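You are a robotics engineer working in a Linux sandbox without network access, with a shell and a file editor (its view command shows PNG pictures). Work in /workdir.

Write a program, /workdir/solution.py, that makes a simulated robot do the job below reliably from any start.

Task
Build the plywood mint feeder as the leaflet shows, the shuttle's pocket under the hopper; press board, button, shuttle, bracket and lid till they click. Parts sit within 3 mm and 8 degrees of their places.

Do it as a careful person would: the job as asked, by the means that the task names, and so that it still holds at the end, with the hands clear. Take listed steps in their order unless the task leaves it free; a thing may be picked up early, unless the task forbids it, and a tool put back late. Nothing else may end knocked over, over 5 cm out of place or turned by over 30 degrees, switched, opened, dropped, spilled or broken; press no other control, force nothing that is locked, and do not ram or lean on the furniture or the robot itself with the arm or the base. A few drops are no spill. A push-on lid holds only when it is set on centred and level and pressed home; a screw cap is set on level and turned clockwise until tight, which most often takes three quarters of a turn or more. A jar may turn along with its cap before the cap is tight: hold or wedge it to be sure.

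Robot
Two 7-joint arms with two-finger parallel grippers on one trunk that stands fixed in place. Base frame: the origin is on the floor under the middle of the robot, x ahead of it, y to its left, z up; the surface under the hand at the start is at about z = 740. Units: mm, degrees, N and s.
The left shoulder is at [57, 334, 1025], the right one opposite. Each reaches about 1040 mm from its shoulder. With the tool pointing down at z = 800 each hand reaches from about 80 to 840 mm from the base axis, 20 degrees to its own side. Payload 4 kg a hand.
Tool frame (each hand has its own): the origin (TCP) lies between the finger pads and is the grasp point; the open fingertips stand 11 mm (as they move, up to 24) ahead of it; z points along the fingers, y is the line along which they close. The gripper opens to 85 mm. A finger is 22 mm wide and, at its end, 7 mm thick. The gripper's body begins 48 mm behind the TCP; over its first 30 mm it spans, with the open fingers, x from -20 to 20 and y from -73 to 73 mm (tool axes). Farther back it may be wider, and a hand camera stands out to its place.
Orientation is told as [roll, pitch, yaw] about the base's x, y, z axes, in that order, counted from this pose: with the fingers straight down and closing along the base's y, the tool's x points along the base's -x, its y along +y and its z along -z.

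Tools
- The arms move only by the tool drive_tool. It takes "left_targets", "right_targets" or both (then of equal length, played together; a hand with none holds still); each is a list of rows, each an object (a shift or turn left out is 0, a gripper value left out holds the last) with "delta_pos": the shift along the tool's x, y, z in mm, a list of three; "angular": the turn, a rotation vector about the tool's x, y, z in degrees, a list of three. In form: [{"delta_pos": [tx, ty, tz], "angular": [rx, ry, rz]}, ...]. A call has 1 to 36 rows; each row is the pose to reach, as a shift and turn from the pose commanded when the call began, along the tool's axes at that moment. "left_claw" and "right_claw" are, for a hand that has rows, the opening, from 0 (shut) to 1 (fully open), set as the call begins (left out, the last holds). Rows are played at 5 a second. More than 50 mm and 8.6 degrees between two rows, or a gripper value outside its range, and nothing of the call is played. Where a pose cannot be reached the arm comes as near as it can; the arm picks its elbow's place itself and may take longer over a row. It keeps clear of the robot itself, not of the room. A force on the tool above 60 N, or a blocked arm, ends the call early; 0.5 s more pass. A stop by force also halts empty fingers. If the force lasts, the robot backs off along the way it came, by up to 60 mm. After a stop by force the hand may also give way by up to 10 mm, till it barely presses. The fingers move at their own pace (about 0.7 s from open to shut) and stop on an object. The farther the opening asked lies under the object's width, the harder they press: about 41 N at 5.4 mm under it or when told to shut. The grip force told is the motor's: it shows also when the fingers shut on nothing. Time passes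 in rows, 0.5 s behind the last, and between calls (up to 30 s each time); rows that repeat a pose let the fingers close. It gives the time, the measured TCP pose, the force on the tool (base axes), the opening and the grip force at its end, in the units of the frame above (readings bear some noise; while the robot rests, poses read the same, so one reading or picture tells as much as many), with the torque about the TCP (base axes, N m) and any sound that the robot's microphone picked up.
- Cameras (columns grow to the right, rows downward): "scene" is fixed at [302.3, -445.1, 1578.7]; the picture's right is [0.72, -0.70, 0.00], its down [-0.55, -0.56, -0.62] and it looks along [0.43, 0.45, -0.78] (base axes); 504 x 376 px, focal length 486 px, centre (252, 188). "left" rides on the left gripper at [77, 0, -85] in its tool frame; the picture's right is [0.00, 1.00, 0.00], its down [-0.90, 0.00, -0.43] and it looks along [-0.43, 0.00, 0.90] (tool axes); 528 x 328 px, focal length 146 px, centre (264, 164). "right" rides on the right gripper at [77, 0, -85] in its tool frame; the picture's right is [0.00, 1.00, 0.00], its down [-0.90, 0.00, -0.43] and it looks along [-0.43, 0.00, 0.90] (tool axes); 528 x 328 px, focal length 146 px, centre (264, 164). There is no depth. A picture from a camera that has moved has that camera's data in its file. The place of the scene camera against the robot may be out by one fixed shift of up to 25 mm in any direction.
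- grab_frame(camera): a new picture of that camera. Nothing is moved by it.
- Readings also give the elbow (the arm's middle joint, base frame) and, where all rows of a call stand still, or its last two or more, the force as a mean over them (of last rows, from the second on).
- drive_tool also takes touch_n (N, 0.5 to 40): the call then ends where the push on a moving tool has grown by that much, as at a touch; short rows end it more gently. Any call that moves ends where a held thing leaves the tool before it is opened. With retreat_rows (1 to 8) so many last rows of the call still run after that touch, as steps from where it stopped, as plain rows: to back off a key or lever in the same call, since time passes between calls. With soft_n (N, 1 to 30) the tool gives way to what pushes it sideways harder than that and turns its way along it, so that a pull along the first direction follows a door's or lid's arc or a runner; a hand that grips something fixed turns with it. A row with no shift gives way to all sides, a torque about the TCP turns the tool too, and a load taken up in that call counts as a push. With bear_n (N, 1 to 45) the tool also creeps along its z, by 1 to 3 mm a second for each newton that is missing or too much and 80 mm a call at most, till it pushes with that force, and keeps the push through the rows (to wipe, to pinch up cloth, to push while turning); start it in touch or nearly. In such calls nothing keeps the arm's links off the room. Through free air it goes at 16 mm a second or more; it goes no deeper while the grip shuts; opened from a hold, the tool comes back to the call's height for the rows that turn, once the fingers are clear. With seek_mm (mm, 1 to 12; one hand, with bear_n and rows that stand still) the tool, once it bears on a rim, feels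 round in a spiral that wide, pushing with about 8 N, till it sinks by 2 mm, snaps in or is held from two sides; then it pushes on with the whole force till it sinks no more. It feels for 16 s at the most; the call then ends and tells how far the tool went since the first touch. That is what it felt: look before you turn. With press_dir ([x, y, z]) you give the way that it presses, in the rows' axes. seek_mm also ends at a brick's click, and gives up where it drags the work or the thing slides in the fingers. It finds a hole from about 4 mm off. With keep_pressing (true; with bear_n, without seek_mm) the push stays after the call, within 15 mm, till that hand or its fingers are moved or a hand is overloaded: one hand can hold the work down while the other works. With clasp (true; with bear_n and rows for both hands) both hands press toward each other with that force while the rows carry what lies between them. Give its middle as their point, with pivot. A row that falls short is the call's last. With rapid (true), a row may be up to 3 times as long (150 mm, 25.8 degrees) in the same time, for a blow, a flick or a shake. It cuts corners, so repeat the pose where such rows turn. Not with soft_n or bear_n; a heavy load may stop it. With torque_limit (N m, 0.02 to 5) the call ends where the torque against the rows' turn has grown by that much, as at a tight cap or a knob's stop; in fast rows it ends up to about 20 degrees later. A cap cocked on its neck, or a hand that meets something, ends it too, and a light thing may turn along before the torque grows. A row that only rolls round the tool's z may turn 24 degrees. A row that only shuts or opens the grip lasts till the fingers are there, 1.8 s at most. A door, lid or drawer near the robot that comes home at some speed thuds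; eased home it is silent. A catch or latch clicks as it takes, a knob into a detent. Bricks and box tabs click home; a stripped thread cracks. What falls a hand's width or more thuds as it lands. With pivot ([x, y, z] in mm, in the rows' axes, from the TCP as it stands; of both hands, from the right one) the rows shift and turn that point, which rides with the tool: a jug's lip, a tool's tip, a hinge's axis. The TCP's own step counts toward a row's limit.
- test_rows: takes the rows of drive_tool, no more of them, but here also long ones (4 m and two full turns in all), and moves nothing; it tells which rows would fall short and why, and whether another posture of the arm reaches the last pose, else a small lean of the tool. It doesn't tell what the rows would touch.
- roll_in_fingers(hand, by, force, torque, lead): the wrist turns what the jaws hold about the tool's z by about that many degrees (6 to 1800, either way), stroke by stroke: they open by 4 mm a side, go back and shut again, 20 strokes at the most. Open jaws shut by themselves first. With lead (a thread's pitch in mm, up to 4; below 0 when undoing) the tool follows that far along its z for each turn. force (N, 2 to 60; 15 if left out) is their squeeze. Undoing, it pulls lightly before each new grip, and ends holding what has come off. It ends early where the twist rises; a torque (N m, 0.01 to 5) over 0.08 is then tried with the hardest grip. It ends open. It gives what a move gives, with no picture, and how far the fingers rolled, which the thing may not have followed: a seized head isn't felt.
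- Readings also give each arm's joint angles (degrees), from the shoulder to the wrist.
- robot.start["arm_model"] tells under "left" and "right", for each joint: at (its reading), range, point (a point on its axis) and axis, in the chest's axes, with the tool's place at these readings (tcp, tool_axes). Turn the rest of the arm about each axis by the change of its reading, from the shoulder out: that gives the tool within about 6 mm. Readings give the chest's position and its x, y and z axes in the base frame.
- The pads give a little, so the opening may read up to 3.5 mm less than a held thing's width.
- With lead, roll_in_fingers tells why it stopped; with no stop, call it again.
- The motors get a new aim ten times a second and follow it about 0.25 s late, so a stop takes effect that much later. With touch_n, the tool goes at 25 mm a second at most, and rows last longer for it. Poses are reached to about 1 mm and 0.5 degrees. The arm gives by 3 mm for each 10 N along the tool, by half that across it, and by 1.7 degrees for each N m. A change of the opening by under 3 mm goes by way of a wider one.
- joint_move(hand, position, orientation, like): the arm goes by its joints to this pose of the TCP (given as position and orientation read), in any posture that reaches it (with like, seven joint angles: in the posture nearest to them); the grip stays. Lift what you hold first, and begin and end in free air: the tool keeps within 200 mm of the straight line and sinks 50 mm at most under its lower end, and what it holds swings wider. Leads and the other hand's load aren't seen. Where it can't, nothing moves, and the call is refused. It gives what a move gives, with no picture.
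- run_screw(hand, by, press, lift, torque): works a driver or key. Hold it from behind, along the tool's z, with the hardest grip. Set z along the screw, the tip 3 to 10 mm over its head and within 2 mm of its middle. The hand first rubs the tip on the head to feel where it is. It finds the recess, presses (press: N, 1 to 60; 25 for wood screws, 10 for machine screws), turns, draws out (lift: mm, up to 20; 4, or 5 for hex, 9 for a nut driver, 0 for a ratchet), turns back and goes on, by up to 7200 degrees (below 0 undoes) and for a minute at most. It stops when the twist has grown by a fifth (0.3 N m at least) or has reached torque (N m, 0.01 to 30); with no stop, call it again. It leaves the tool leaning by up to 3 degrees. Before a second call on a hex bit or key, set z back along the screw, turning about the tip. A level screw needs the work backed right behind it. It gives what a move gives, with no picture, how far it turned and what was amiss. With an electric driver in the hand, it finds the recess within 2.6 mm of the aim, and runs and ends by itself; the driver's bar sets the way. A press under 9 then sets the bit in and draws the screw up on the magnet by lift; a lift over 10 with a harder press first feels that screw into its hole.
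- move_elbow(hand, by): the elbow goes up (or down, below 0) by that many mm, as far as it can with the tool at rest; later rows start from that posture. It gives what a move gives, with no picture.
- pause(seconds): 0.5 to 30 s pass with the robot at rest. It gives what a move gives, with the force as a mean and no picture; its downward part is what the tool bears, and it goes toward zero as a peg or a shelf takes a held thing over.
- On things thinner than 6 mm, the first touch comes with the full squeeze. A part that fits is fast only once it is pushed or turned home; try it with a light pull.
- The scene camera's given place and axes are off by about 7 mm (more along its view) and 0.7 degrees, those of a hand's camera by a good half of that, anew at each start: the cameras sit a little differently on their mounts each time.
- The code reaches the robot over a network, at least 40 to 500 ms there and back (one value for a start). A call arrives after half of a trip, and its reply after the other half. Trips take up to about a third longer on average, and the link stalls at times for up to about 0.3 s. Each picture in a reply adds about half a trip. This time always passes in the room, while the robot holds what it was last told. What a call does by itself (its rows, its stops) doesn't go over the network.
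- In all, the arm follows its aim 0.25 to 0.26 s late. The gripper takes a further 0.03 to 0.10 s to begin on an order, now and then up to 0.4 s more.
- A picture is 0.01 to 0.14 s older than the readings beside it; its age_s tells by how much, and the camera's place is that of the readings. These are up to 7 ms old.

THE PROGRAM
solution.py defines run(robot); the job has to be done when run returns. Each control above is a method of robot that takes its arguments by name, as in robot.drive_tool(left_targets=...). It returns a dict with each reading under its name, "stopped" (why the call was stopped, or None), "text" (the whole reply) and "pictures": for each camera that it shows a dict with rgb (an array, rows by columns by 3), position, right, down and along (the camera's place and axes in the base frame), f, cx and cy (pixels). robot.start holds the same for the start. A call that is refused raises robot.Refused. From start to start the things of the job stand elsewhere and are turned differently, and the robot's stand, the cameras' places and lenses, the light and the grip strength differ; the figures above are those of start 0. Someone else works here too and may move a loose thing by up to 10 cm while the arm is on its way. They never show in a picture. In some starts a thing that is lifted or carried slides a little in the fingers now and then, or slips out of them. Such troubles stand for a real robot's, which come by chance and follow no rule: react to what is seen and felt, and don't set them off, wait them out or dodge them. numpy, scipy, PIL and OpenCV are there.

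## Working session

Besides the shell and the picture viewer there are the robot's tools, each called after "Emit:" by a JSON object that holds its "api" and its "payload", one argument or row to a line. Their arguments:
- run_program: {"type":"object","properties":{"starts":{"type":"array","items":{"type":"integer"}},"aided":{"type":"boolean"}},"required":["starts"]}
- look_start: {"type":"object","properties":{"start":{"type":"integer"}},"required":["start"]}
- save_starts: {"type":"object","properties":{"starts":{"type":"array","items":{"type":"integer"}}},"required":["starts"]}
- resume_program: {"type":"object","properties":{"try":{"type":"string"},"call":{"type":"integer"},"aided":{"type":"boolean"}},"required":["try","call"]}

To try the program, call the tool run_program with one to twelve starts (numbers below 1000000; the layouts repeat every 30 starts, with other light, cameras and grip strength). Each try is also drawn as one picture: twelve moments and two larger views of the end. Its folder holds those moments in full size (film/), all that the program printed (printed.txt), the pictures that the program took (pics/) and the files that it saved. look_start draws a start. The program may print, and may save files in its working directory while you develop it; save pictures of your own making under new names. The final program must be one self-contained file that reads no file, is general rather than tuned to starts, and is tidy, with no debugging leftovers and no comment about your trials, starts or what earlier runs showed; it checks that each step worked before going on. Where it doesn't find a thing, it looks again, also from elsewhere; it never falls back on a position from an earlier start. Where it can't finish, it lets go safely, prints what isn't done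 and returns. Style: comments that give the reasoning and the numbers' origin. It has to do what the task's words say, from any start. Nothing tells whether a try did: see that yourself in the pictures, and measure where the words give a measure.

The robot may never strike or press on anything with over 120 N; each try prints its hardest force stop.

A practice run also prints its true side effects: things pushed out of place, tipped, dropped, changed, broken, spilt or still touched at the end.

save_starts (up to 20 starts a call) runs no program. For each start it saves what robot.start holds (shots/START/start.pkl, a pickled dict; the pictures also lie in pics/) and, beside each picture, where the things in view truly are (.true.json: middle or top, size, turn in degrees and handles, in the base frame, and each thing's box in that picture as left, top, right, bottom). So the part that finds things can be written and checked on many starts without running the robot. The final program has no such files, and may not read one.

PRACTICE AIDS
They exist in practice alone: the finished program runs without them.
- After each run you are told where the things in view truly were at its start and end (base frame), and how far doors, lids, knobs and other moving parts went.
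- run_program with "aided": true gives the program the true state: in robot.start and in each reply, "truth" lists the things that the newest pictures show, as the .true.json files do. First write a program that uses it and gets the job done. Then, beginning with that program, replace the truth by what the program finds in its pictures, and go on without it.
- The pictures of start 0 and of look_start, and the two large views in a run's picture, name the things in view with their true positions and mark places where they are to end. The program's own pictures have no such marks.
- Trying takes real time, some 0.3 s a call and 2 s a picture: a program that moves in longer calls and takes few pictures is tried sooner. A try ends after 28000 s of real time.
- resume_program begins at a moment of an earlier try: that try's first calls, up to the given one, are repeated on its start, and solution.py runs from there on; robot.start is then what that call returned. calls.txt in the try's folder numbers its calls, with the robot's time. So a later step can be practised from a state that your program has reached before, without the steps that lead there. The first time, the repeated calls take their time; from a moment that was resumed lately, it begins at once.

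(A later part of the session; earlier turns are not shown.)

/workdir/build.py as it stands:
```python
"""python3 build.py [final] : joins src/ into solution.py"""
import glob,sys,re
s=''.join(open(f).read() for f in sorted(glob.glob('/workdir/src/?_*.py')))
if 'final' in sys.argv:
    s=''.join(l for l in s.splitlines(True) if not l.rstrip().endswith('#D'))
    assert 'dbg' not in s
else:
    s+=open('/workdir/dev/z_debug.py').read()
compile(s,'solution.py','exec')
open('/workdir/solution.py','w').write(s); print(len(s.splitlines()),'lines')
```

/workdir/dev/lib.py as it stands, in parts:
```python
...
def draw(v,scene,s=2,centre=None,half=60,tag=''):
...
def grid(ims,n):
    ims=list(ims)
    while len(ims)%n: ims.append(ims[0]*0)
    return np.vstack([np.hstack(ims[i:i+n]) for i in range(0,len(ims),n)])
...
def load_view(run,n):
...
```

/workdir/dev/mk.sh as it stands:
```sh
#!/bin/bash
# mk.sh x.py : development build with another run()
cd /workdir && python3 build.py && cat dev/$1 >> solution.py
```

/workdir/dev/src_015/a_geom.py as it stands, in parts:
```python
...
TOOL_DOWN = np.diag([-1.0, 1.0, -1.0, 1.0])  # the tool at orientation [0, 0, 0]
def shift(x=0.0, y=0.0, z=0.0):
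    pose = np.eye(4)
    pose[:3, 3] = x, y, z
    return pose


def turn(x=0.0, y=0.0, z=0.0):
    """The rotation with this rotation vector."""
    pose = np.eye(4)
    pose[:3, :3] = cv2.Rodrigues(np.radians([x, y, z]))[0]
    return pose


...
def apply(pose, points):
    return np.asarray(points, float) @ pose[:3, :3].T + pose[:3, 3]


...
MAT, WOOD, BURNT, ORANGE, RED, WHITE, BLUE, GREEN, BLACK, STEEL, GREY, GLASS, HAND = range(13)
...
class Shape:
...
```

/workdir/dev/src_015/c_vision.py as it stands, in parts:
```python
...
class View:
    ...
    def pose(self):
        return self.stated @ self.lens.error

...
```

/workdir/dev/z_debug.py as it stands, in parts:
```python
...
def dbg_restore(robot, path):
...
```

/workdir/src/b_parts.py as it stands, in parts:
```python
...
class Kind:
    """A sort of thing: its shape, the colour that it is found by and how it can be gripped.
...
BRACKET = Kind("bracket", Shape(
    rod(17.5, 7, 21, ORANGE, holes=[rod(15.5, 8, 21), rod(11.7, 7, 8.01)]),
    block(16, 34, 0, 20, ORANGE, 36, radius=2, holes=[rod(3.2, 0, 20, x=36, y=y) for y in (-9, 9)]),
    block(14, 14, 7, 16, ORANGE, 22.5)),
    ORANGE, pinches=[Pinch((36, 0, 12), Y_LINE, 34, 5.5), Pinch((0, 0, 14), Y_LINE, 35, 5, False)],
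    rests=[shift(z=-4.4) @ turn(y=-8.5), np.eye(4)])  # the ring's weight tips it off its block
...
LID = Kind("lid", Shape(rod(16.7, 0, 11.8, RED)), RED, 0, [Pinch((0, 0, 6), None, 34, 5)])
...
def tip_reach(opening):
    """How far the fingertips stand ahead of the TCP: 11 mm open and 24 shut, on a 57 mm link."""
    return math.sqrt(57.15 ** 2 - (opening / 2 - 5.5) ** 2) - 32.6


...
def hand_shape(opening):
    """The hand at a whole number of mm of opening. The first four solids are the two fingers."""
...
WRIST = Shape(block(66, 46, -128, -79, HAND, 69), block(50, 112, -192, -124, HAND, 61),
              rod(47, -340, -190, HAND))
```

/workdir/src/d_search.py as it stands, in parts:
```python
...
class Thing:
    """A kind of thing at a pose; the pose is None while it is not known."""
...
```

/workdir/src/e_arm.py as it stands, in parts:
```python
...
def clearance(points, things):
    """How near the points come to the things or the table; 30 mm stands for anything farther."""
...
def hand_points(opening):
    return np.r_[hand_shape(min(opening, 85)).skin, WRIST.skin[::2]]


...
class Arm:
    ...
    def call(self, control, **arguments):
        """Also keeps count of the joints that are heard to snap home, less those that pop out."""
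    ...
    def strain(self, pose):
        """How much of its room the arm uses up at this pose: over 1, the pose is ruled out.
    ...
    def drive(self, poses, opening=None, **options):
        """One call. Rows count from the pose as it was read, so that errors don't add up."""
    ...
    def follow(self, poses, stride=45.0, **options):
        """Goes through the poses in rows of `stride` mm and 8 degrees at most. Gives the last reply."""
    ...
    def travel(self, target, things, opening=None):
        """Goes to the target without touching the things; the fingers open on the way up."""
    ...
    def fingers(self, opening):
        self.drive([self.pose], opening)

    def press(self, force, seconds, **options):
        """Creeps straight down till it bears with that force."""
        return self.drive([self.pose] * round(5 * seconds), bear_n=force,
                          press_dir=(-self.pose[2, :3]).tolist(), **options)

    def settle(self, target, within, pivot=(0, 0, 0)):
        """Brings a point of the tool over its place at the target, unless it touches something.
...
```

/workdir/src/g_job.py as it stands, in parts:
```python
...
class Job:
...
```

```bash
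cd /workdir && for r in runs/015_start* runs/016_start*; do echo "== $r"; awk '/take tube/{f=1} f' $r/log.txt | grep -E "take (tube|lid)| N|pop|snap|settled" | sed 's/(v[0-9]*)//g' | cut -c1-150 | head -16; done
```

```text
== runs/015_start0
[463/238] take tube left tilt 15 good True off [ 0.5 -0.7  0. ] j [16.4, 54.1, 13.2, 66.6, -16.8, 45.7, 15.1]
[476/247]   settled: [ 0.   0.  15.7] [ 0.5  0.2 -0.1] F [-0.1  0.6 -0.8] o 27.6 
[479/248]   5 N: [ 0.2 -0.9 -0.1] [ 0.3  0.  -0. ] F [0.1 0.8 4.6] o 27.6 
[505/262] take lid right tilt 30 good True off [ 0.7 -0.3 -1.1] j [19.7, 76.0, 36.5, 36.0, -37.7, 44.5, 1.9]
[527/275] take lid right tilt 0 good True off [-0.7 -0.3  0.1] j [38.3, 66.2, 44.1, 59.4, -43.3, 68.9, -28.2]
[538/284]   settled: [-0.3  0.1 12.5] [-0.  -0.  -0.1] F [ 0.4 -0.5  0.3] o 33.7 
[542/285]   5 N: [ 0.2  0.2 -1.1] [-0.  -0.1 -0.1] F [ 0.3 -0.1  5.1] o 33.7 {'heard': 'snap, pop'} 
[544/286]   10 N: [ 0.5  0.1 -1.7] [ 0.1 -0.2 -0.2] F [-0.2 -0.8  7.4] o 33.7 
[546/287]   18 N: [ 1.1  1.4 -3.1] [ 0.2 -0.3 -0.1] F [-0.6  0.  16.2] o 33.7 
[561/295] prod bracket 4 N [ 0.3 -0.2  0.3] [-0.7 -0.3  4.4] {'heard': 'snap'} 
== runs/015_start1
[487/266] take tube left tilt 15 good True off [-0.1 -0.  -0.7] j [32.1, 62.0, 22.5, 50.1, -21.0, 55.9, 1.2]
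[495/273]   settled: [ 0.2 -0.2 17.8] [-0.1  0.   0.3] F [ 0.3  0.1 -0.6] o 28.3 
[499/274]   5 N: [ 0.9 -0.7  0.1] [-0.1 -0.1  0.3] F [ 0.2 -0.9  4.5] o 28.3 
[500/275]     reply left {'left_claw': 0.4235294117647059} F [-0.7 -0.6  0.6] {'heard': 'pop'} 
[519/284] prod bracket 4 N [ 0.4 -0.1  0.9] [ 0.2 -0.2  3.9] {'heard': 'snap'} 
[530/291] take lid right tilt -15 good True off [ 0.9 -0.6 -0.2] j [0.7, 44.4, -16.1, 104.9, 25.4, 48.2, 11.3]
[544/303]   settled: [ 0.2  1.2 11.8] [ 0.3 -0.  -0.3] F [-0.5  0.4 -1. ] o 33.2 
[547/304]   5 N: [ 0.9  0.9 -1.1] [ 0.1 -0.  -0.3] F [-0.8  0.3  4. ] o 33.2 {'heard': 'snap, pop'} 
[549/305]   10 N: [ 1.1  1.3 -3. ] [ 0.  -0.  -0.3] F [-1.7 -0.1  9.9] o 32.9 
[551/306]   18 N: [ 2.3  0.5 -7.1] [-0.1 -0.1 -0.4] F [-2.   0.8 14.5] o 32.9 
[563/314] prod bracket 4 N [ 0.6 -0.4  0.3] [-0.3 -0.7  3.8] {'heard': 'snap'} 
== runs/015_start2
[473/257] take tube left tilt 15 good True off [-1.2 -0.1  0.2] j [7.7, 49.5, -3.8, 76.6, -8.6, 41.8, 41.0]
[484/266]   settled: [ 0.2 -0.5 16.8] [-0.4 -0.4 -0.1] F [-0.1 -0.2  0.3] o 27.2 
[488/267]   5 N: [ 0.7 -0.5  0.1] [-0.4 -0.5 -0.1] F [-1.1  0.5  4.6] o 27.2 
[489/268]     reply left {'left_claw': 0.4235294117647059} F [-0.3 -0.3  0.2] {'heard': 'pop'} 
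[508/277] prod bracket 4 N [1.  0.2 0.9] [-0.8 -0.2  3.9] {'heard': 'snap'} 
[520/284] take lid right tilt 0 good True off [ 1.1 -0.1 -0.3] j [21.6, 58.4, 11.5, 65.1, -11.2, 57.7, 50.6]
[532/294]   settled: [-0.1  0.3 10.8] [ 0.2 -0.4 -0.1] F [-0.7  0.3 -0.6] o 33.2 
[535/295]   5 N: [ 0.4  0.6 -0.9] [ 0.2 -0.4 -0.1] F [-1.5  0.2  4.9] o 33.2 {'heard': 'snap, pop'} 
[537/296]   10 N: [ 1.3  1.2 -2.4] [ 0.2 -0.3 -0. ] F [0.3 0.3 8. ] o 33.2 
[539/297]   18 N: [ 1.4  2.4 -4.9] [ 0.4 -0.6  0.1] F [-1.7  0.5 15.5] o 33.2 
[550/304] prod bracket 4 N [ 0.4 -0.2  0.7] [-0.7 -0.3  4.1] {'heard': 'snap'} 
== runs/015_start3
[540/246] take tube right tilt 15 good True off [-0.2  1.2 -0.1] j [-9.9, 68.9, -48.3, 48.3, 52.6, 63.3, -27.3]
[555/255]   settled: [-0.4 -0.2 17.4] [-0.5 -0.  -0.1] F [ 0.2 -0.5 -0.4] o 26.5 
[559/256]   5 N: [0.  0.5 0.3] [-0.5 -0.  -0.1] F [ 0.3 -0.8  4.3] o 26.5 
[585/268] take lid left tilt 30 good True off [ 0.4 -0.2  0.9] j [30.1, 67.8, 22.7, 53.4, -40.7, 35.3, 31.8]
[624/285] take lid right tilt 0 good True off [-0.2  0.9 -0.1] j [2.0, 72.3, -58.4, 60.3, 57.6, 73.3, 7.2]
[637/293]   settled: [ 0.   0.2 10.6] [-0.2  0.1  0. ] F [-0.3 -0.3  0.6] o 33.8 
[641/294]   5 N: [-0.6  0.4 -1.3] [-0.   0.1  0. ] F [0.5 0.8 4.6] o 33.8 {'heard': 'snap, pop'} 
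[643/295]   10 N: [-0.8  0.6 -3.4] [-0.   0.1  0. ] F [ 0.3 -0.3  5.9] o 33.8 
[646/296]   18 N: [-0.2  1.4 -9.2] [0.1 0.  0. ] F [ 0.8  0.  13.6] o 33.8 
[662/304] prod bracket 4 N [1.5 0.4 0.8] [-0.3 -1.5  3.2] {'heard': 'snap'} 
== runs/015_start4
[853/412] take tube right tilt 0 good True off [ 0.4 -0.6  0.8] j [6.0, 48.0, 13.4, 78.7, -12.0, 54.9, -50.3]
[862/419]   settled: [-0.1 -0.4 14.1] [-0.2  0.2  0.1] F [-0.2 -0.3  0.7] o 27.1 
[866/420]   5 N: [ -0.2   0.4 -21.7] [-0.2  0.2  0.1] F [ 0.   0.1 -0.3] o 27.1 {'stops so far': 2} 
[876/428] take lid right tilt 15 good True off [-0.  -0.3  0.8] j [18.8, 61.9, 3.1, 58.3, 2.7, 45.7, -19.7]
[886/436]   settled: [-0.2  0.1 12.8] [-0.1  0.   0. ] F [ 0.3 -0.4  0.2] o 32.8 
[890/437]   5 N: [  0.2   0.1 -24.8] [-0.2  0.  -0. ] F [-0.6 -0.1 -0.3] o 32.8 {'stops so far': 2} 
[891/438]   10 N: [  0.   -0.2 -49.6] [-0.2  0.  -0. ] F [0.8 0.1 0.8] o 32.8 {'stops so far': 2} 
[893/439]   18 N: [  3.1   1.  -64.1] [-0.  -0.5  0. ] F [-2.1 -1.4 17.8] o 32.8 {'stops so far': 2} 
[906/446] prod bracket 4 N [-1.1 -0.2 -9.9] [-0.3 -0.3  0.5] {'stops so far': 2} 
[909/447] prod bracket 10 N [ -0.5  -0.3 -52.2] [-0.2 -0.3  0.6] {'stops so far': 2} 
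[927/455] prod shuttle 4 N [  0.   -0.2 -11.6] [ 0.1  0.8 -0.3] {'stops so far': 2} 
[930/456] prod shuttle 10 N [  2.9  -0.2 -19.1] [ 0.   2.5 10.4] {'stops so far': 2} 
[940/461] prod lid 4 N [ -0.   -0.6 -13. ] [-0.5  0.   0.2] {'stops so far': 2} 
[943/462] prod lid 10 N [  0.2  -0.5 -55.4] [0.7 0.7 0.1] {'stops so far': 2} 
[959/473] prod board 4 N [-0.8  3.7  1.5] [-0.2  0.5  2.1] {'stops so far': 2} 
[962/474] prod board 10 N [-0.9  3.7  1.4] [-2.1  1.   8.6] {'stops so far': 2} 
== runs/015_start5
[397/207] take tube right tilt 15 good True off [-0.6 -0.2  0.3] j [3.1, 55.8, 19.8, 64.1, -28.3, 50.7, 37.1]
[410/217]   settled: [-0.3  0.3 18.1] [0.3 0.2 0.1] F [-0.6 -0.1  0.4] o 27.7 
[413/218]   5 N: [ 0.1 -0.2  0.1] [0.1 0.  0.1] F [0.4 0.4 5.4] o 27.7 
[415/219]     reply right {'right_claw': 0.4235294117647059} F [ 0.3 -0.8 -0.2] {'heard': 'pop'} 
[425/224] prod bracket 4 N [ 0.9 -0.3 -0.5] [-0.7  0.4  1.7] {'heard': 'snap'} 
[435/231] take lid right tilt -15 good True off [-0.5 -0.3 -0.5] j [19.5, 36.9, 6.8, 123.0, -6.9, 35.3, 7.6]
[444/238]   settled: [ 0.  -0.3 11.1] [-0.2 -0.3  0.2] F [-0.8  0.3 -0.2] o 33.5 
[447/239]   5 N: [ 0.5  0.1 -1.9] [-0.2 -0.3  0.2] F [1.  0.9 3.8] o 33.5 {'heard': 'snap, pop'} 
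[449/240]   10 N: [ 0.4  0.2 -3.9] [-0.2 -0.5  0.2] F [0.1 0.2 8.5] o 33.5 
[451/241]   18 N: [ 1.4  0.4 -9.5] [-0.  -0.6  0.2] F [ 1.  -0.2 14.9] o 33.5 
[463/248] prod bracket 4 N [0.4 0.3 0.5] [0.5 0.  4.5] {'heard': 'snap'} 
== runs/016_start11
[568/284] take tube right tilt -15 good True askew False off [1.6 0.1 0.1]
[585/295]   settled: [ 0.1  0.2 16.8] [ 0.  -0.4  0.2] F [ 0.1  0.4 -0.9] o 27.3 
[589/296]   5 N: [-0.1 -0.1 -0.2] [ 0.1 -0.3  0.2] F [-0.2 -0.6  5.4] o 27.3 
[609/307] take lid right tilt 15 good True askew False off [ 0.1  0.2 -1.4]
[622/314]   settled: [ 0.5  0.1 13. ] [ 0.1  0.2 -0.1] F [-0.3  1.1 -1.2] o 33.1 
[625/315]   5 N: [ 1.9  0.1 -1.4] [ 0.2  0.1 -0.2] F [0.5 1.  6.5] o 33.1 {'heard': 'snap, pop'} 
[627/316]   10 N: [ 2.2  0.5 -2.8] [ 0.2 -0.1 -0.2] F [ 1.3 -0.2  8. ] o 33.1 
[629/317]   18 N: [ 4.3  0.  -5.8] [ 0.3 -0.5 -0.2] F [ 0.7  0.2 15.2] o 33.1 
[643/327]   settled: [-0.7 -0.1 14.5] [-0.1 -0.1  0.3] F [-0.8 -0.4 -0.4] o 33.1 
[647/328]   5 N: [0.6 0.5 9.5] [ 0.1 -0.2  0.3] F [ 0.  -0.1  3.9] o 33.1 
[654/333]   settled: [-1.1  1.  13.2] [-0.1 -0.1  0.2] F [-0.5  0.6  0.2] o 33.1 
[658/334]   5 N: [0.  1.6 9.2] [ 0.1 -0.3  0.2] F [ 0.8 -0.1  5.1] o 33.1 
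[667/341]   settled: [ 1.5 -1.5 13.5] [ 0.2 -0.5  0.1] F [ 0.4  0.3 -0.1] o 32.8 
[671/342]   5 N: [ 2.2 -1.   8.3] [ 0.4 -0.6  0. ] F [ 0.4 -0.3  4.4] o 32.8 
[678/347]   settled: [-1.8 -0.3 11.2] [-0.   0.   0.1] F [ 0.4 -0.2  0. ] o 32.8 
[681/348]   5 N: [-1.1 -0.2  8.3] [ 0.2 -0.   0. ] F [0.  0.3 4.5] o 32.8 
== runs/016_start12
[571/289] take tube left tilt 0 good True askew False off [ 0.1 -0.1  0.4]
[581/296]   settled: [-0.1  0.2 15.6] [-0.   0.1 -0.3] F [ 0.2  0.  -0.1] o 27.1 
[584/297]   5 N: [ 0.4 -0.1  0.4] [ 0.  -0.1 -0.3] F [0.4 0.1 5. ] o 27.1 
[608/309] take lid right tilt 0 good True askew False off [-0.5  0.3  0.4]
[617/315]   settled: [ 0.3 -0.2 12.7] [ 0.1  0.1 -0.2] F [ 0.6 -0.1  0.3] o 33.3 
[621/316]   5 N: [ 0.4  0.2 -1.3] [ 0.1 -0.  -0.2] F [-1.  -1.   5.3] o 33.3 {'heard': 'snap, pop'} 
[622/317]   10 N: [ 0.2 -0.1 -2.3] [ 0.2 -0.1 -0.2] F [0.2 0.  8.2] o 33.3 
[624/318]   18 N: [ 1.2  0.3 -5.4] [ 0.2 -0.2 -0.2] F [-0.3 -2.7 14.7] o 33.3 
[630/322]   settled: [ 1.2  0.2 16.3] [-0.9  0.4 -0.2] F [-0.2 -0.7  1.3] o 33.3 
[634/323]   5 N: [ 1.4 -0.3 16. ] [-0.9  0.2 -0.2] F [-0.6 -0.7  5.2] o 33.3 
[639/327]   settled: [ 1.8  1.9 16.8] [0.1 0.  0.1] F [0.4 0.7 1. ] o 33.3 
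[642/328]   5 N: [ 1.8  2.  16.4] [ 0.3 -0.1  0.1] F [-0.9  0.   2.3] o 33.3 
[647/332]   settled: [-0.  -1.3 15.8] [ 0.1 -0.3  0.2] F [-0.3 -0.2  0.8] o 33.3 
[651/333]   5 N: [ 0.2 -2.1 15.2] [ 0.3 -0.4  0.2] F [ 0.2 -1.3  4.1] o 33.3 
[656/337]   settled: [-0.4  1.9 16.3] [-0.  -0.1 -0.2] F [ 0.5 -0.5  0.4] o 33.3 
[660/338]   5 N: [ 0.1  1.7 15.6] [ 0.  -0.3 -0.3] F [ 0.5 -0.6  5. ] o 33.3 
== runs/016_start13
[580/308] take tube right tilt -15 good True askew False off [ 0.9 -0.6 -0.2]
[589/314]   settled: [ 0.1 -0.3 16.7] [-0.   0.  -0.2] F [ 0.6 -0.7 -0.6] o 28.1 
[592/315]   5 N: [-0.5  0.4 -0.2] [ 0.2  0.1 -0. ] F [-1.2 -0.2  3.9] o 28.1 
[594/316]     reply right {'right_claw': 0.4247058823529412} F [-0.5 -0.3 -0.2] {'heard': 'pop'} 
[617/326] prod bracket 4 N [ 0.3 -1.   0.8] [-1.1  0.2  4.1] {'heard': 'snap'} 
[630/332] take lid left tilt 0 good True askew False off [-0.2 -0.2 -1. ]
[641/340]   settled: [-0.1  0.3 10.4] [-0.1 -0.4 -0.2] F [-0.7 -0.2  0. ] o 33.7 
[644/341]   5 N: [-0.2 -0.  -1.5] [-0.2 -0.5 -0.2] F [-0.3 -0.8  4.5] o 33.7 {'heard': 'snap, pop'} 
[646/342]   10 N: [-0.3 -1.  -3.3] [-0.3 -0.6 -0.3] F [ 0.  -0.7  9.2] o 33.7 
[648/343]   18 N: [ 0.  -2.1 -8.8] [-0.5 -0.6 -0.3] F [ 0.2  0.2 12.9] o 33.7 
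[654/347]   settled: [ 1.2 -0.7 14.1] [-0.1 -0.5  0.2] F [-0.3 -0.7 -0.4] o 33.2 
[657/348]   5 N: [ 2.1 -1.1 13.1] [-0.1 -0.6  0.3] F [1.2 0.4 5.2] o 33.2 
[668/358]   settled: [ 0.4  1.9 12.4] [0.1 0.  0.2] F [3.2 0.4 6.8] o 33.2 
[672/359]   5 N: [-0.3  1.7 12.6] [0.1 0.3 0.2] F [1.4 0.2 4.7] o 33.2 
[678/365]   settled: [-0.7 -1.7 13. ] [-0.2 -0.3 -0.3] F [2.1 0.3 7.7] o 33.2 
[682/366]   5 N: [-1.  -2.2 13.1] [-0.1 -0.  -0.3] F [1.9 1.2 4.5] o 33.2 
== runs/016_start14
[705/360] take tube right tilt -30 good True askew False off [0.3 0.3 0.2]
[733/375] take tube right tilt 15 good True askew False off [-0.7  0.4  0.2]
[746/385]   settled: [-0.4 -0.3 16.5] [-0.   0.   0.3] F [ 0.1 -0.5  0.6] o 27.8 
[749/386]   5 N: [-0.1  0.8  0.3] [ 0.3 -0.1  0.4] F [-0.6  0.   3.9] o 27.8 
== runs/016_start15
[516/266] take tube left tilt 0 good True askew False off [ 0.2 -0.8  0.1]
[527/274]   settled: [ 0.1 -0.3 16.3] [-0.1 -0.   0.1] F [-0.1  0.8 -0.6] o 26.7 
[531/275]   5 N: [ 0.1 -0.3  0.5] [0.  0.  0.1] F [-0.9  0.2  4. ] o 26.7 
[532/276]     reply left {'left_claw': 0.4082352941176471} F [ 0.4 -0.1  0.1] {'heard': 'pop'} 
[546/283] prod bracket 4 N [-0.1  1.  -0.8] [0.1 0.  2.5] {'heard': 'snap'} 
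[566/293] take lid right tilt 0 good True askew False off [ 1.1 -0.6  0.6]
[576/299]   settled: [-0.1  0.3 11.8] [-0.1  0.2 -0.2] F [ 1.  -0.3 -0.4] o 30.7 
[580/300]   5 N: [0.3 0.2 5.2] [-0.1 -0.1 -0.1] F [0.2 0.2 5.2] o 30.7 
[582/301]   10 N: [1.7 0.8 4.8] [-0.  -0.4 -0.2] F [ 0.2 -0.5  9.9] o 30.7 
[583/302]   18 N: [2.5 1.2 4.2] [-0.  -0.8 -0.1] F [-0.7 -1.  18.3] o 30.7 
[591/309]   settled: [-0.2  0.4 14.4] [-0.2  0.1 -0.1] F [-1.   0.  -0.3] o 30.1 
[595/310]   5 N: [0.6 0.5 5.2] [-0.1 -0.2 -0.1] F [-0.1 -0.8  5.6] o 30.1 
[597/311]   10 N: [1.5 1.2 4.6] [-0.1 -0.5 -0.1] F [-0.1  0.3  9.1] o 30.1 
[598/312]   18 N: [1.7 1.2 3.8] [-0.  -0.9 -0.1] F [-0.8 -1.2 17.9] o 30.1 
[606/318]   settled: [ 1.5 -0.2 11.8] [ 0.3 -0.2  0.4] F [0.4 0.7 0.8] o 30.1 
[609/319]   5 N: [ 2.6 -0.1  5.2] [ 0.3 -0.4  0.4] F [-0.9 -0.4  3.9] o 30.1 
== runs/016_start16
[696/335] take tube right tilt 0 good True askew False off [ 1.1 -0.3  0.1]
[705/341]   settled: [ 0.1 -0.1 17.8] [-0.1 -0.2  0.1] F [-0.4 -0.1 -1. ] o 27.8 
[708/342]   5 N: [0.  0.8 0.3] [ 0.  -0.2  0.1] F [-0.8 -0.6  4.9] o 27.8 
[727/352] take lid right tilt 15 good True askew False off [-0.4 -0.7  0.5]
[738/360]   settled: [ 0.1 -0.3 12. ] [ 0.3 -0.1  0.4] F [ 1.1 -0.6 -1. ] o 33.2 
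[741/361]   5 N: [ 0.2 -0.8 -0.7] [ 0.3 -0.1  0.4] F [0.1 1.2 4.4] o 33.2 {'heard': 'snap, pop'} 
[743/362]   10 N: [ 0.8 -0.4 -2.1] [ 0.4 -0.4  0.4] F [0.6 0.8 9.7] o 32.9 
[745/363]   18 N: [ 2.5 -0.5 -4.7] [ 0.4 -0.8  0.2] F [-0.4  0.9 16.8] o 32.9 
[752/369]   settled: [-0.2  0.2 13.2] [ 0.4  0.3 -0.2] F [-0.6  0.3 -0.3] o 32.9 
[756/370]   5 N: [-0.7 -0.  -4.3] [ 0.3  0.2 -0.3] F [ 0.6 -0.6  5. ] o 32.9 
[758/371]   10 N: [ 0.1 -0.  -4.9] [-0.   0.3 -0.2] F [ 0.  -0.9  8. ] o 32.1 
[760/372]   18 N: [ 2.   0.5 -7.5] [ 0.2 -0.2 -0.3] F [-0.4 -0.5 17.1] o 32.1 
[765/376]   settled: [-2.  -0.9 13. ] [-0.2  0.2  0.1] F [-0.6  0.   0.4] o 32.1 
[769/377]   5 N: [-1.1 -0.8 -4.2] [-0.2  0.   0.1] F [-0.1  0.5  5.4] o 32.1 
[771/378]   10 N: [-0.1 -1.1 -4.5] [-0.2 -0.1  0.1] F [ 0.5 -0.3  9. ] o 32.1 
[773/379]   18 N: [ 0.9 -0.6 -6.3] [-0.  -0.5  0.1] F [ 0.3 -0.1 14.9] o 32.1 
== runs/016_start17
== runs/016_start18
== runs/016_start6
[603/270] take tube right tilt 15 good True askew False off [0.3 1.  0.2]
[621/281]   settled: [-0.3  0.1 17.7] [ 0.3  0.2 -0.1] F [ 0.8  0.5 -0.4] o 27.9 
[625/282]   5 N: [ 0.5 -0.3 -0.4] [ 0.   0.1 -0. ] F [-0.6 -0.1  4.7] o 27.9 
[679/303] take lid right tilt 0 good True askew False off [ 0.4 -0.3 -0. ]
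[690/310]   settled: [-0.1 -0.  12.7] [-0.4  0.1 -0.2] F [-0.9 -0.5 -0.3] o 33.4 
[694/311]   5 N: [ 0.2  0.1 -0.3] [-0.4  0.  -0.2] F [1.  0.1 2.7] o 33.4 {'heard': 'snap, pop'} 
[696/312]   10 N: [ 0.3  0.8 -2.2] [-0.4 -0.1 -0.1] F [ 0.6 -1.   8.8] o 33.4 
[698/313]   18 N: [ 0.5  1.1 -7.2] [-0.4 -0.3 -0.1] F [-0.5 -0.7 13.5] o 32.5 
[705/317]   settled: [ 1.3 -0.6 16.7] [-0.8  0.7 -0.5] F [-0.1 -0.3  2.7] o 32.5 
[708/318]   5 N: [ 1.4  0.2 15.9] [-0.8  0.6 -0.4] F [-0.2  0.   3.7] o 32.5 
[714/322]   settled: [ 2.1 -0.4 16.8] [ 0.2 -0.1  0.1] F [ 0.4 -0.3  0.5] o 32.5 
[718/323]   5 N: [ 1.7  0.1 15.9] [ 0.4 -0.2  0.2] F [-0.6 -0.4  3.9] o 32.5 
[724/327]   settled: [-1.   1.3 16. ] [-0.1 -0.1 -0.2] F [0.6 0.3 1.8] o 31.9 
[728/328]   5 N: [-0.4  1.6 15.6] [-0.1 -0.2 -0.2] F [-0.7 -0.7  6. ] o 31.9 
[734/332]   settled: [ 1.2  0.7 16.1] [-0.1 -0.2  0.3] F [ 0.2 -0.2  0.4] o 31.9 
[737/333]   5 N: [ 1.5  0.8 15.4] [-0.1 -0.5  0.2] F [-0.7 -0.3  5.6] o 31.9 
== runs/016_start7
[529/306] take tube right tilt 15 good True askew False off [ 0.5  0.9 -0.4]
[539/314]   settled: [ 0.1 -0.2 16.2] [ 0.1 -0.3  0.1] F [0.  0.1 0. ] o 26.4 
[543/315]   5 N: [0.1 0.8 2.6] [ 0.3 -0.2  0.1] F [-1.1 -0.3  5.1] o 26.4 
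[550/322]   settled: [ 0.3 -0.1 17. ] [ 0.4  0.2 -0. ] F [ 0.2  1.1 -0.6] o 26.4 
[554/323]   5 N: [-0.5  0.4  2.5] [ 0.5  0.2 -0. ] F [-0.3  0.1  4.4] o 26.4 
[558/327]   settled: [ 1.3 -0.9 16.7] [ 0.4  0.2 -0. ] F [ 0.2  0.1 -0.2] o 26.4 
[562/328]   5 N: [ 1.9 -0.4 10.2] [ 0.5  0.1 -0.1] F [-1.7  0.3  4.7] o 26.4 
[566/332]   settled: [-1.4  1.5 16.2] [-0.2 -0.   0. ] F [-0.7  0.4 -0.2] o 26.4 
[570/333]   5 N: [-1.1  2.9 -1.5] [ 0.1 -0.1  0. ] F [-0.5  0.1  5.5] o 26.4 
[571/334]     reply right {'right_claw': 0.4094117647058823} F [-0.1  0.8  0.6] {'heard': 'pop'} 
[583/341] prod bracket 4 N [ 0.1 -0.   0.6] [-1.6 -1.   3.4] {'heard': 'snap'} 
[595/347] take lid right tilt 15 good True askew False off [0.2 0.1 0.1]
[606/356]   settled: [ 0.5  0.1 13.5] [-0.2 -0.  -0.4] F [ 0.3 -0.5  0.1] o 33.3 
[609/357]   5 N: [0.3 0.1 0. ] [-0.2 -0.2 -0.4] F [0.  0.2 4.9] o 32.8 {'heard': 'pop'} 
[611/358]   10 N: [ 1.  -0.1 -2.5] [-0.  -0.3 -0.3] F [0.5 0.6 7.4] o 32.8 {'heard': 'snap'} 
[613/359]   18 N: [ 1.8  1.1 -3.3] [ 0.1 -0.8 -0.3] F [ 0.5 -0.6 12.6] o 32.8 
== runs/016_start8
[521/266] take tube left tilt 0 good True askew False off [-0.1  0.6  0.3]
[531/273]   settled: [-0.4  0.3 18.4] [-0.1 -0.1  0. ] F [-0.3  0.3  0.1] o 27.1 
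[534/274]   5 N: [-0.1 -0.1  0.2] [-0.2 -0.   0. ] F [-1.   0.5  5.1] o 27.1 
[536/275]     reply left {'left_claw': 0.41294117647058826} F [0.7 0.  0.3] {'heard': 'pop'} 
[571/290] prod bracket 4 N [ 0.6 -0.6  0.5] [-0.1  0.8  4.8] {'heard': 'snap'} 
[585/296] take lid left tilt 0 good True askew False off [-0.6 -0.   0.2]
[594/302]   settled: [-0.4  0.2 12.5] [-0.1 -0.2  0.1] F [-0.6  0.2  0.8] o 32.8 
[598/303]   5 N: [-0.   0.5 -2.6] [-0.2 -0.3  0.1] F [-0.4 -0.1  5.3] o 32.8 {'heard': 'snap, pop'} 
[600/304]   10 N: [ 0.2 -0.  -3.9] [-0.2 -0.4  0.1] F [-0.8  0.9  8.6] o 32.4 
[602/305]   18 N: [ 1.1 -0.1 -6.2] [-0.4 -0.4 -0. ] F [-1.1  1.9 15.9] o 32.4 
[608/309]   settled: [ 1.8 -0.7 16.7] [0.3 1.  0.1] F [-0.6  0.5  0.9] o 32.4 
[611/310]   5 N: [ 2.5 -0.8 15.5] [0.2 0.8 0.1] F [-0.6  1.6  5.1] o 32.4 
[616/314]   settled: [-0.6 -2.3 16.3] [-0.1 -0.1  0.1] F [0.1 0.9 0.5] o 32.4 
[620/315]   5 N: [-0.3 -2.2 15.9] [-0.2 -0.3  0.1] F [0.3 0.4 1. ] o 32.4 
[625/319]   settled: [ 1.1  2.1 15.7] [-0.1 -0.   0.1] F [-0.6  0.6  0.4] o 32.4 
[629/320]   5 N: [ 1.7  1.6 15.1] [-0.2 -0.3  0.2] F [ 0.6 -0.9  4.9] o 32.4 
== runs/016_start9
[490/256] take tube left tilt 15 good True askew False off [0.1 0.2 0.4]
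[498/262]   settled: [ 0.2 -0.1 16.2] [ 0.2 -0.3 -0.3] F [-0.1  0.1 -0.6] o 27.7 
[502/263]   5 N: [ 0.5 -0.6  0.1] [ 0.2 -0.5 -0.3] F [-0.9  0.2  4.8] o 27.7 
[503/264]     reply left {'left_claw': 0.42000000000000004} F [0.6 0.  0.1] {'heard': 'pop'} 
[520/272] prod bracket 4 N [-0.3 -0.7  0.7] [-1.9 -0.2  3.6] {'heard': 'snap'} 
[539/280] take lid right tilt 15 good True askew False off [-0.2 -0.5  0.2]
[550/288]   settled: [-0.4  0.1 12.6] [-0.1  0.3  0.3] F [ 0.5 -1.   0.8] o 32.1 
[554/289]   5 N: [ 0.1  0.6 -0.9] [-0.2  0.1  0.3] F [-0.5 -0.2  4.4] o 32.1 {'heard': 'snap, pop'} 
[556/290]   10 N: [ 1.2 -0.1 -2.6] [-0.2 -0.2  0.2] F [-0.5 -0.3  8.3] o 32.1 
[558/291]   18 N: [ 1.9  1.1 -4.6] [ 0.  -0.6  0.3] F [-0.2  0.3 16. ] o 32.1 
[563/295]   settled: [-0.4  0.  13.1] [-0.1 -0.1  0.2] F [-0.3 -0.3 -0.5] o 32.1 
[566/296]   5 N: [ 0.   0.2 10.8] [-0.1  0.2  0.1] F [-0.7 -0.4  3.4] o 32.1 
[572/301]   settled: [-1.2 -1.5 11.6] [ 0.1 -0.1  0.2] F [ 1.1 -0.7  0.3] o 32.1 
[576/302]   5 N: [-0.7 -0.9 10.5] [ 0.1 -0.3  0.1] F [-1.  -1.4  5.4] o 32.1 
[582/308]   settled: [ 0.7  1.9 12.2] [-0.   0.2 -0.2] F [-0.1  0.2  0.6] o 32.1 
[586/309]   5 N: [ 1.4  1.9 10. ] [-0.2 -0.1 -0.2] F [-0.6  0.9  4.4] o 32.1 
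```

```bash
cd /workdir && cp -r src dev/src_016 && sed -n '260,266p;286,291p' runs/016_start9/calls.txt | cut -c1-200; cat dev/x3.py | head -20
cat > dev/x4.py <<'EOF'
def run(robot):
    robot.start["pictures"] = {s: robot.grab_frame(camera=s)["pictures"][s] for s in ("left", "right")}
    job = Job(robot)
    arm = min(job.arms, key=lambda a: a.opening + (100 if a.opening < 5 else 0))
    z0 = arm.pose[2, 3]
    for f in (1.5, 1.5, 2, 2.5, 3, 3.5, 4, 4.5, 5, 5.5, 6, 7, 8, 10):
        r = arm.press(f, 2.4)
        print(f, round(arm.pose[2, 3] - z0, 1), arm.force, r[arm.side + "_ft_torque"], r.get("heard"))
        if "pop" in (r.get("heard") or ""): break
EOF
bash dev/mk.sh x4.py
```

```text
260 496.4 s drive_tool
261 496.5 s grab_frame
262 498.1 s drive_tool
263 501.7 s drive_tool
264 503.2 s drive_tool
265 504.8 s drive_tool
266 504.9 s grab_frame
286 548.3 s drive_tool
287 549.4 s drive_tool
288 550.4 s drive_tool
289 554.0 s drive_tool
290 555.8 s drive_tool
291 557.6 s drive_tool

def poke(job, arm, point, forces):
    options = []
    for yaw, tilt in itertools.product(range(0, 360, 15), (0, 10, 20)):
        tool = shift(*point) @ turn(z=yaw) @ turn(y=tilt) @ TOOL_DOWN @ shift(z=-tip_reach(0))
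        options.append((pose_cost(arm, shift(z=8) @ tool, 0, job.things), yaw, tilt, tool))
    cost, yaw, tilt, tool = min(options, key=lambda o: o[0])
    print("poke", cost, yaw, tilt)
    job.go(arm, shift(z=15) @ tool, 0)
    arm.settle(shift(z=6) @ tool, 1)
    for f in forces:
        r = arm.press(f, 1.6); print(f, (arm.pose - tool)[:3, 3], arm.force, dbg_extra(r))
    r = arm.follow([shift(z=25) @ tool], 10); print("up", dbg_extra(r))
    r = arm.follow([shift(z=45) @ tool], 10); print("up", dbg_extra(r))

def run(robot):
    job = dbg_restore(robot, "/workdir/runs/011_start10/v033_confirm.pkl")
    job.arms[1].lens.error = _pickle.load(open("/workdir/runs/011_start10/v032_seated.pkl", "rb"))["error"]
    poke(job, job.arms[1], apply(job.base.pose, (60, 30, 99)), (3, 6))
    lid = [t for t in job.things if t.kind is LID][0]
1863 lines
```

Emit:
{"api": "resume_program", "payload": {
  "try": "016_start9",
  "call": 262
}}

```text
start 9: the program ran to its end; ended at 505 s after 4 calls; force stops 0; side effects: mf tube is still touched; picture: runs/017_start9/film.png
truly, at the start (base frame, mm): feeder base middle [589.0, -98.0, 769.0], turned -96.0 degrees; micro servo middle [589.0, 57.0, 757.0], turned 100.0 degrees; catch cup middle [392.0, -20.0, 755.0], turned -151.0 degrees; feeder wall middle [650.0, 195.0, 783.0], turned -90.0 degrees; feeder wall middle [650.0, 140.0, 783.0], turned -90.0 degrees; feeder deck middle [618.0, -395.0, 759.0], turned -89.0 degrees; hopper tube middle [647.0, 50.0, 782.0], turned -87.0 degrees; feeder controller board middle [770.0, 10.0, 745.0], turned -6.0 degrees; feed button middle [673.0, -245.0, 751.0], turned 178.0 degrees; mint shuttle middle [845.0, -474.0, 749.0], turned -17.0 degrees; hopper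 bracket middle [472.0, -258.0, 748.0], turned -24.0 degrees; hopper lid middle [726.0, -308.0, 746.0], turned -30.0 degrees
truly, at the end (base frame, mm): feeder base middle [501.0, 0.0, 769.0], turned -90.0 degrees; catch cup middle [523.0, 30.0, 770.0], turned -135.0 degrees; feeder wall middle [535.0, 76.0, 783.0], turned -90.0 degrees; feeder wall middle [536.0, -76.0, 783.0], turned -90.0 degrees; feeder deck middle [535.0, -1.0, 820.0], turned -90.0 degrees; hopper tube middle [532.0, -23.0, 870.0], turned -103.0 degrees; feeder controller board middle [465.0, 38.0, 764.0], turned -90.0 degrees; feed button middle [465.0, -53.0, 768.0], turned -152.0 degrees; mint shuttle middle [549.0, -20.0, 829.0], turned -89.0 degrees; hopper bracket middle [532.0, -36.0, 829.0], turned -90.0 degrees; hopper lid middle [726.0, -308.0, 746.0], turned -30.0 degrees; feeder leaflet middle [954.0, -151.0, 873.0], turned -87.0 degrees
1.5 -8.4 [-0.6 -0.1 -0.8] [0.01, -0.02, -0.02] None
1.5 -16.3 [ 0.1 -0.5 -0.3] [0.0, 0.0, 0.01] pop
```

Emit:
{"api": "resume_program", "payload": {
  "try": "016_start9",
  "call": 288
}}

```text
start 9: the program ran to its end; ended at 557 s after 4 calls; force stops 0; side effects: mf lid is still touched; picture: runs/018_start9/film.png
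truly, at the start (base frame, mm): feeder base middle [589.0, -98.0, 769.0], turned -96.0 degrees; micro servo middle [589.0, 57.0, 757.0], turned 100.0 degrees; catch cup middle [392.0, -20.0, 755.0], turned -151.0 degrees; feeder wall middle [650.0, 195.0, 783.0], turned -90.0 degrees; feeder wall middle [650.0, 140.0, 783.0], turned -90.0 degrees; feeder deck middle [618.0, -395.0, 759.0], turned -89.0 degrees; hopper tube middle [647.0, 50.0, 782.0], turned -87.0 degrees; feeder controller board middle [770.0, 10.0, 745.0], turned -6.0 degrees; feed button middle [673.0, -245.0, 751.0], turned 178.0 degrees; mint shuttle middle [845.0, -474.0, 749.0], turned -17.0 degrees; hopper bracket middle [472.0, -258.0, 748.0], turned -24.0 degrees; hopper lid middle [726.0, -308.0, 746.0], turned -30.0 degrees
truly, at the end (base frame, mm): feeder base middle [501.0, 0.0, 769.0], turned -90.0 degrees; catch cup middle [523.0, 30.0, 770.0], turned -135.0 degrees; feeder wall middle [535.0, 76.0, 783.0], turned -90.0 degrees; feeder wall middle [536.0, -76.0, 783.0], turned -90.0 degrees; feeder deck middle [536.0, -1.0, 820.0], turned -90.0 degrees; hopper tube middle [531.0, -23.0, 870.0], turned -101.0 degrees; feeder controller board middle [465.0, 38.0, 764.0], turned -90.0 degrees; feed button middle [465.0, -53.0, 768.0], turned -152.0 degrees; mint shuttle middle [549.0, -20.0, 829.0], turned -89.0 degrees; hopper bracket middle [531.0, -36.0, 829.0], turned -89.0 degrees; hopper lid middle [531.0, -23.0, 910.0], turned 1.0 degrees; feeder leaflet middle [954.0, -151.0, 873.0], turned -87.0 degrees
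1.5 -8.0 [-0.8 -0.9 -0.5] [-0.01, 0.02, 0.01] None
1.5 -11.4 [ 1.2 -0.2  2.1] [-0.02, -0.01, 0.06] pop
```

```bash
cd /workdir && grep -n -A4 "take lid" runs/016_start9/log.txt | cut -c1-170 | head -8; ls runs | tail -3
cat > dev/x5.py <<'EOF'
def run(robot):
    job = dbg_restore(robot, sorted(__import__("glob").glob("/workdir/runs/016_start9/v06[0-9]_hover.pkl"))[0])
    left, right = job.arms
    lid = [t for t in job.things if t.kind is LID][0]
    print("lid", lid.pose[:3, 3], right.pose[:3, 3], right.opening)
    bracket = [t for t in job.things if t.kind is BRACKET][0]
    point = apply(bracket.pose, (39, 0, 20))
    other = Thing(Kind("hand", Shape(*hand_shape(45).solids, *WRIST.solids), HAND)); other.pose = right.pose
    options = []
    for yaw, tilt, roll in itertools.product(range(0, 360, 15), (40, 50, 60), (0, 90, 180, 270)):
        tool = shift(*point) @ turn(z=yaw) @ turn(y=tilt) @ TOOL_DOWN @ turn(z=roll) @ shift(z=-tip_reach(0))
        low = apply(tool, hand_shape(0).corners); k = low[:, 2] < low[:, 2].min() + 0.5
        tool = shift(*(point - low[k].mean(0))) @ tool
        if left.strain(tool) < 1:
            room = min(clearance(apply(shift(z=8) @ tool @ shift(z=-b), hand_points(0)), job.things) for b in (0, 30, 60))
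            room2 = clearance(apply(tool, hand_points(0)), [other])
            if room > 2 and room2 > 10:
                options.append((left.strain(tool) ** 4 + 4 / room + 20 / room2, yaw, tilt, roll, room, room2, tool))
    options.sort(key=lambda o: o[0])
    for o in options[:5]: print(np.round(o[:6], 2))
    tool = options[0][-1]
    left.travel(shift(z=10) @ tool @ shift(z=-130), job.things, 0)
    left.follow([shift(z=10) @ tool] * 2, 15)
    left.settle(shift(z=6) @ tool, 1)
    r = left.press(10, 2, keep_pressing=True); print("helper", (left.pose - tool)[:3, 3], left.force, r.get("heard"))
    z0 = right.pose[2, 3]
    for f, s in ((5, 3),):
        r = right.press(f, s)
        print(f, round(right.pose[2, 3] - z0, 1), right.force, r["left_contact_force"], r.get("heard"))
    r = right.drive([right.pose], 42); print("open", r["left_contact_force"], r.get("heard"))
    r = right.follow([shift(z=40) @ right.pose], 12); print("up", r["left_contact_force"], r.get("heard"))
    r = left.follow([shift(z=10) @ tool, shift(z=10) @ tool @ shift(z=-100)], 12); print("helper off", r.get("heard"))
    r = left.call("pause", seconds=2); print(r.get("heard"))
EOF
ls runs/016_start9/v06*pkl; bash dev/mk.sh x5.py
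```

```text
119:(v56)[539/280] take lid right tilt 15 good True askew False off [-0.2 -0.5  0.2]
120-[541/282]   grip taken lid o 32.1 0.52 0.71 [-0.6 -0.1  0. ] [-0.6  2.  -0.5] <T [ 0.2  0.4 -0. ] y0 t0/0>
121-(v57)[547/285]   base 0.82 shift [-0.9  0.4] turn 0.02 <T [ 0.2  0.5 -0.5] y-0 t0/0>
122-[547/285]   grip hover lid o 32.1 0.69 0.76 [-0.6  0.   0.7] [-0.   1.7 -0. ] <T [0.1 0.2 0.2] y0 t0/0>
123-(v58)[550/288]   settled: [-0.4  0.1 12.6] [-0.1  0.3  0.3] F [ 0.5 -1.   0.8] o 32.1 
016_start9
017_start9
018_start9
runs/016_start9/v060_hover.pkl
runs/016_start9/v061_hover.pkl
runs/016_start9/v062_hover.pkl
runs/016_start9/v063_hover.pkl
runs/016_start9/v064_hover.pkl
runs/016_start9/v065_hover.pkl
1863 lines
```

```bash
cd /workdir && sed -i 's/v06\[0-9\]_hover/v058_hover/' dev/x5.py && ls runs/016_start9/v058* && bash dev/mk.sh x5.py
```

```text
runs/016_start9/v058_hover.jpg
runs/016_start9/v058_hover.pkl
1863 lines
```

Emit:
{"api": "resume_program", "payload": {
  "try": "016_start9",
  "call": 288
}}

```text
start 9: the program ran to its end; ended at 578 s after 12 calls; force stops 0; side effects: none; picture: runs/019_start9/film.png
truly, at the start (base frame, mm): feeder base middle [589.0, -98.0, 769.0], turned -96.0 degrees; micro servo middle [589.0, 57.0, 757.0], turned 100.0 degrees; catch cup middle [392.0, -20.0, 755.0], turned -151.0 degrees; feeder wall middle [650.0, 195.0, 783.0], turned -90.0 degrees; feeder wall middle [650.0, 140.0, 783.0], turned -90.0 degrees; feeder deck middle [618.0, -395.0, 759.0], turned -89.0 degrees; hopper tube middle [647.0, 50.0, 782.0], turned -87.0 degrees; feeder controller board middle [770.0, 10.0, 745.0], turned -6.0 degrees; feed button middle [673.0, -245.0, 751.0], turned 178.0 degrees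; mint shuttle middle [845.0, -474.0, 749.0], turned -17.0 degrees; hopper bracket middle [472.0, -258.0, 748.0], turned -24.0 degrees; hopper lid middle [726.0, -308.0, 746.0], turned -30.0 degrees
truly, at the end (base frame, mm): feeder base middle [501.0, -1.0, 769.0], turned -90.0 degrees; catch cup middle [524.0, 30.0, 770.0], turned -135.0 degrees; feeder wall middle [535.0, 75.0, 783.0], turned -90.0 degrees; feeder wall middle [536.0, -77.0, 783.0], turned -90.0 degrees; feeder deck middle [536.0, -1.0, 820.0], turned -90.0 degrees; hopper tube middle [532.0, -23.0, 870.0], turned -102.0 degrees; feeder controller board middle [465.0, 38.0, 764.0], turned -90.0 degrees; feed button middle [465.0, -53.0, 768.0], turned -152.0 degrees; mint shuttle middle [549.0, -20.0, 829.0], turned -89.0 degrees; hopper bracket middle [532.0, -36.0, 829.0], turned -90.0 degrees; hopper lid middle [532.0, -23.0, 911.0], turned 4.0 degrees
lid [533.6 -21.5 929.1] [530.5 -23.7 942.8] 32.5
[  1.8 195.   60.  270.    8.   23.4]
[  1.8 195.   60.   90.    8.   23. ]
[  1.8 195.   60.  180.    8.   23.6]
[  2.1 210.   60.   90.    8.   30. ]
[  2.1 210.   60.  180.    8.   29.9]
helper [ 0.3 -1.1 -2.8] [-1.9  0.  10. ] None
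5 -3.1 [-1.  -0.5  6.4] [-0.7, 0.6, 10.2] None
open [-1.4, 0.6, 9.6] None
up [-1.4, -0.1, 8.7] None
helper off None
None
```

```bash
cd /workdir && python3 - <<'EOF'
s=open('dev/x5.py').read()
s=s.replace('''    r = left.follow([shift(z=10) @ tool, shift''','''    right.fingers(0)
    for f, s in ((2, 4), (2, 4), (3, 2), (4, 2), (5, 2), (7, 2), (10, 2)):
        r = right.press(f, s)
        print(f, round(right.pose[2, 3] - z0, 1), right.force, r["left_contact_force"], r.get("heard"))
    r = right.follow([shift(z=40) @ right.pose], 12); print("up", r["left_contact_force"], r.get("heard"))
    r = left.follow([shift(z=10) @ tool, shift''').replace('shift(z=40) @ right.pose], 12); print("up", r["left_contact_force"], r.get("heard"))\n    right.fingers','shift(z=25) @ right.pose], 12); print("up", r["left_contact_force"], r.get("heard"))\n    right.fingers')
open('dev/x5.py','w').write(s)
EOF
bash dev/mk.sh x5.py
```

```text
1863 lines
```

Emit:
{"api": "resume_program", "payload": {
  "try": "016_start9",
  "call": 288
}}

```text
start 9: the program ran to its end; ended at 603 s after 21 calls; force stops 0; side effects: none; picture: runs/020_start9/film.png
truly, at the start (base frame, mm): feeder base middle [589.0, -98.0, 769.0], turned -96.0 degrees; micro servo middle [589.0, 57.0, 757.0], turned 100.0 degrees; catch cup middle [392.0, -20.0, 755.0], turned -151.0 degrees; feeder wall middle [650.0, 195.0, 783.0], turned -90.0 degrees; feeder wall middle [650.0, 140.0, 783.0], turned -90.0 degrees; feeder deck middle [618.0, -395.0, 759.0], turned -89.0 degrees; hopper tube middle [647.0, 50.0, 782.0], turned -87.0 degrees; feeder controller board middle [770.0, 10.0, 745.0], turned -6.0 degrees; feed button middle [673.0, -245.0, 751.0], turned 178.0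 degrees; mint shuttle middle [845.0, -474.0, 749.0], turned -17.0 degrees; hopper bracket middle [472.0, -258.0, 748.0], turned -24.0 degrees; hopper lid middle [726.0, -308.0, 746.0], turned -30.0 degrees
truly, at the end (base frame, mm): feeder base middle [501.0, -1.0, 769.0], turned -90.0 degrees; catch cup middle [524.0, 30.0, 770.0], turned -135.0 degrees; feeder wall middle [535.0, 76.0, 783.0], turned -90.0 degrees; feeder wall middle [536.0, -76.0, 783.0], turned -90.0 degrees; feeder deck middle [535.0, 0.0, 820.0], turned -90.0 degrees; hopper tube middle [532.0, -22.0, 870.0], turned -102.0 degrees; feeder controller board middle [465.0, 38.0, 764.0], turned -90.0 degrees; feed button middle [466.0, -53.0, 768.0], turned -152.0 degrees; mint shuttle middle [550.0, -20.0, 829.0], turned -89.0 degrees; hopper bracket middle [532.0, -36.0, 829.0], turned -90.0 degrees; hopper lid middle [532.0, -22.0, 910.0], turned 5.0 degrees
lid [533.6 -21.5 929.1] [530.5 -23.7 942.8] 32.5
[  1.8 195.   60.  270.    8.   23.4]
[  1.8 195.   60.   90.    8.   23. ]
[  1.8 195.   60.  180.    8.   23.6]
[  2.1 210.   60.   90.    8.   30. ]
[  2.1 210.   60.  180.    8.   29.9]
helper [ 0.1 -1.  -2.8] [-0.1 -0.5 10. ] None
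5 -3.2 [-0.1 -1.4  4.2] [-1.3, 1.1, 9.5] None
open [-1.5, 0.7, 9.8] None
up [-1.4, 0.4, 10.1] None
2 0.8 [0.1 0.5 0.2] [-1.3, 0.7, 10.0] None
2 -0.1 [-0.3 -0.4  2.6] [-1.5, 1.6, 9.2] None
3 -0.1 [0.7 0.7 2. ] [-1.5, -0.2, 10.1] None
4 -0.4 [-0.6 -0.8  4.5] [-0.6, -0.7, 9.7] None
5 -0.4 [-0.2 -0.7  4.5] [-0.4, 0.8, 10.4] None
7 -0.5 [-0.2 -0.6  6.9] [-0.5, -0.1, 9.6] None
10 -1.6 [-1.7 -1.   9.7] [0.5, 0.7, 9.6] snap
up [-0.7, 0.1, 9.9] None
helper off None
None
```

```bash
cd /workdir && ls runs/016_start15/v0[6-9]*.jpg | tr '\n' ' ' | sed 's/runs\/016_start15\///g'; cat > dev/l1.py <<'EOF'
exec(open('/workdir/dev/lib.py').read())
ims=[]
for run,ns in (('016_start15',(67,68,69,70,71,74,85,86)),('016_start7',(68,73)),('016_start9',(56,)),('016_start8',(60,))):
    for n in ns:
        v=load_view(run,n)
        if not len(v.poses): continue
        c=apply(v.poses[0],LID.shape.centre)
        ims.append(draw(v,[],s=4,centre=c,half=32,tag=v.tag[4:]))
cv2.imwrite('/tmp/a.png',grid(ims,4))
EOF
python3 dev/l1.py
```

```text
v060_taken.jpg v061_hover.jpg v062_hover.jpg v063_hover.jpg v064_hover.jpg v065_hover.jpg v066_hover.jpg v067_hover.jpg v068_hover.jpg v069_hover.jpg v070_confirm.jpg v071_again.jpg v072_again.jpg v073_again.jpg v074_confirm.jpg v075_taken.jpg v076_hover.jpg v077_hover.jpg v078_hover.jpg v079_hover.jpg v080_hover.jpg v081_hover.jpg v082_hover.jpg v083_hover.jpg v084_hover.jpg v085_confirm.jpg v086_confirm.jpg v087_taken.jpg v088_hover.jpg v089_hover.jpg v090_hover.jpg v091_hover.jpg v092_hover.jpg v093_hover.jpg v094_hover.jpg v095_hover.jpg v096_seated.jpg v097_seated.jpg v098_again.jpg v099_again.jpg 
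```

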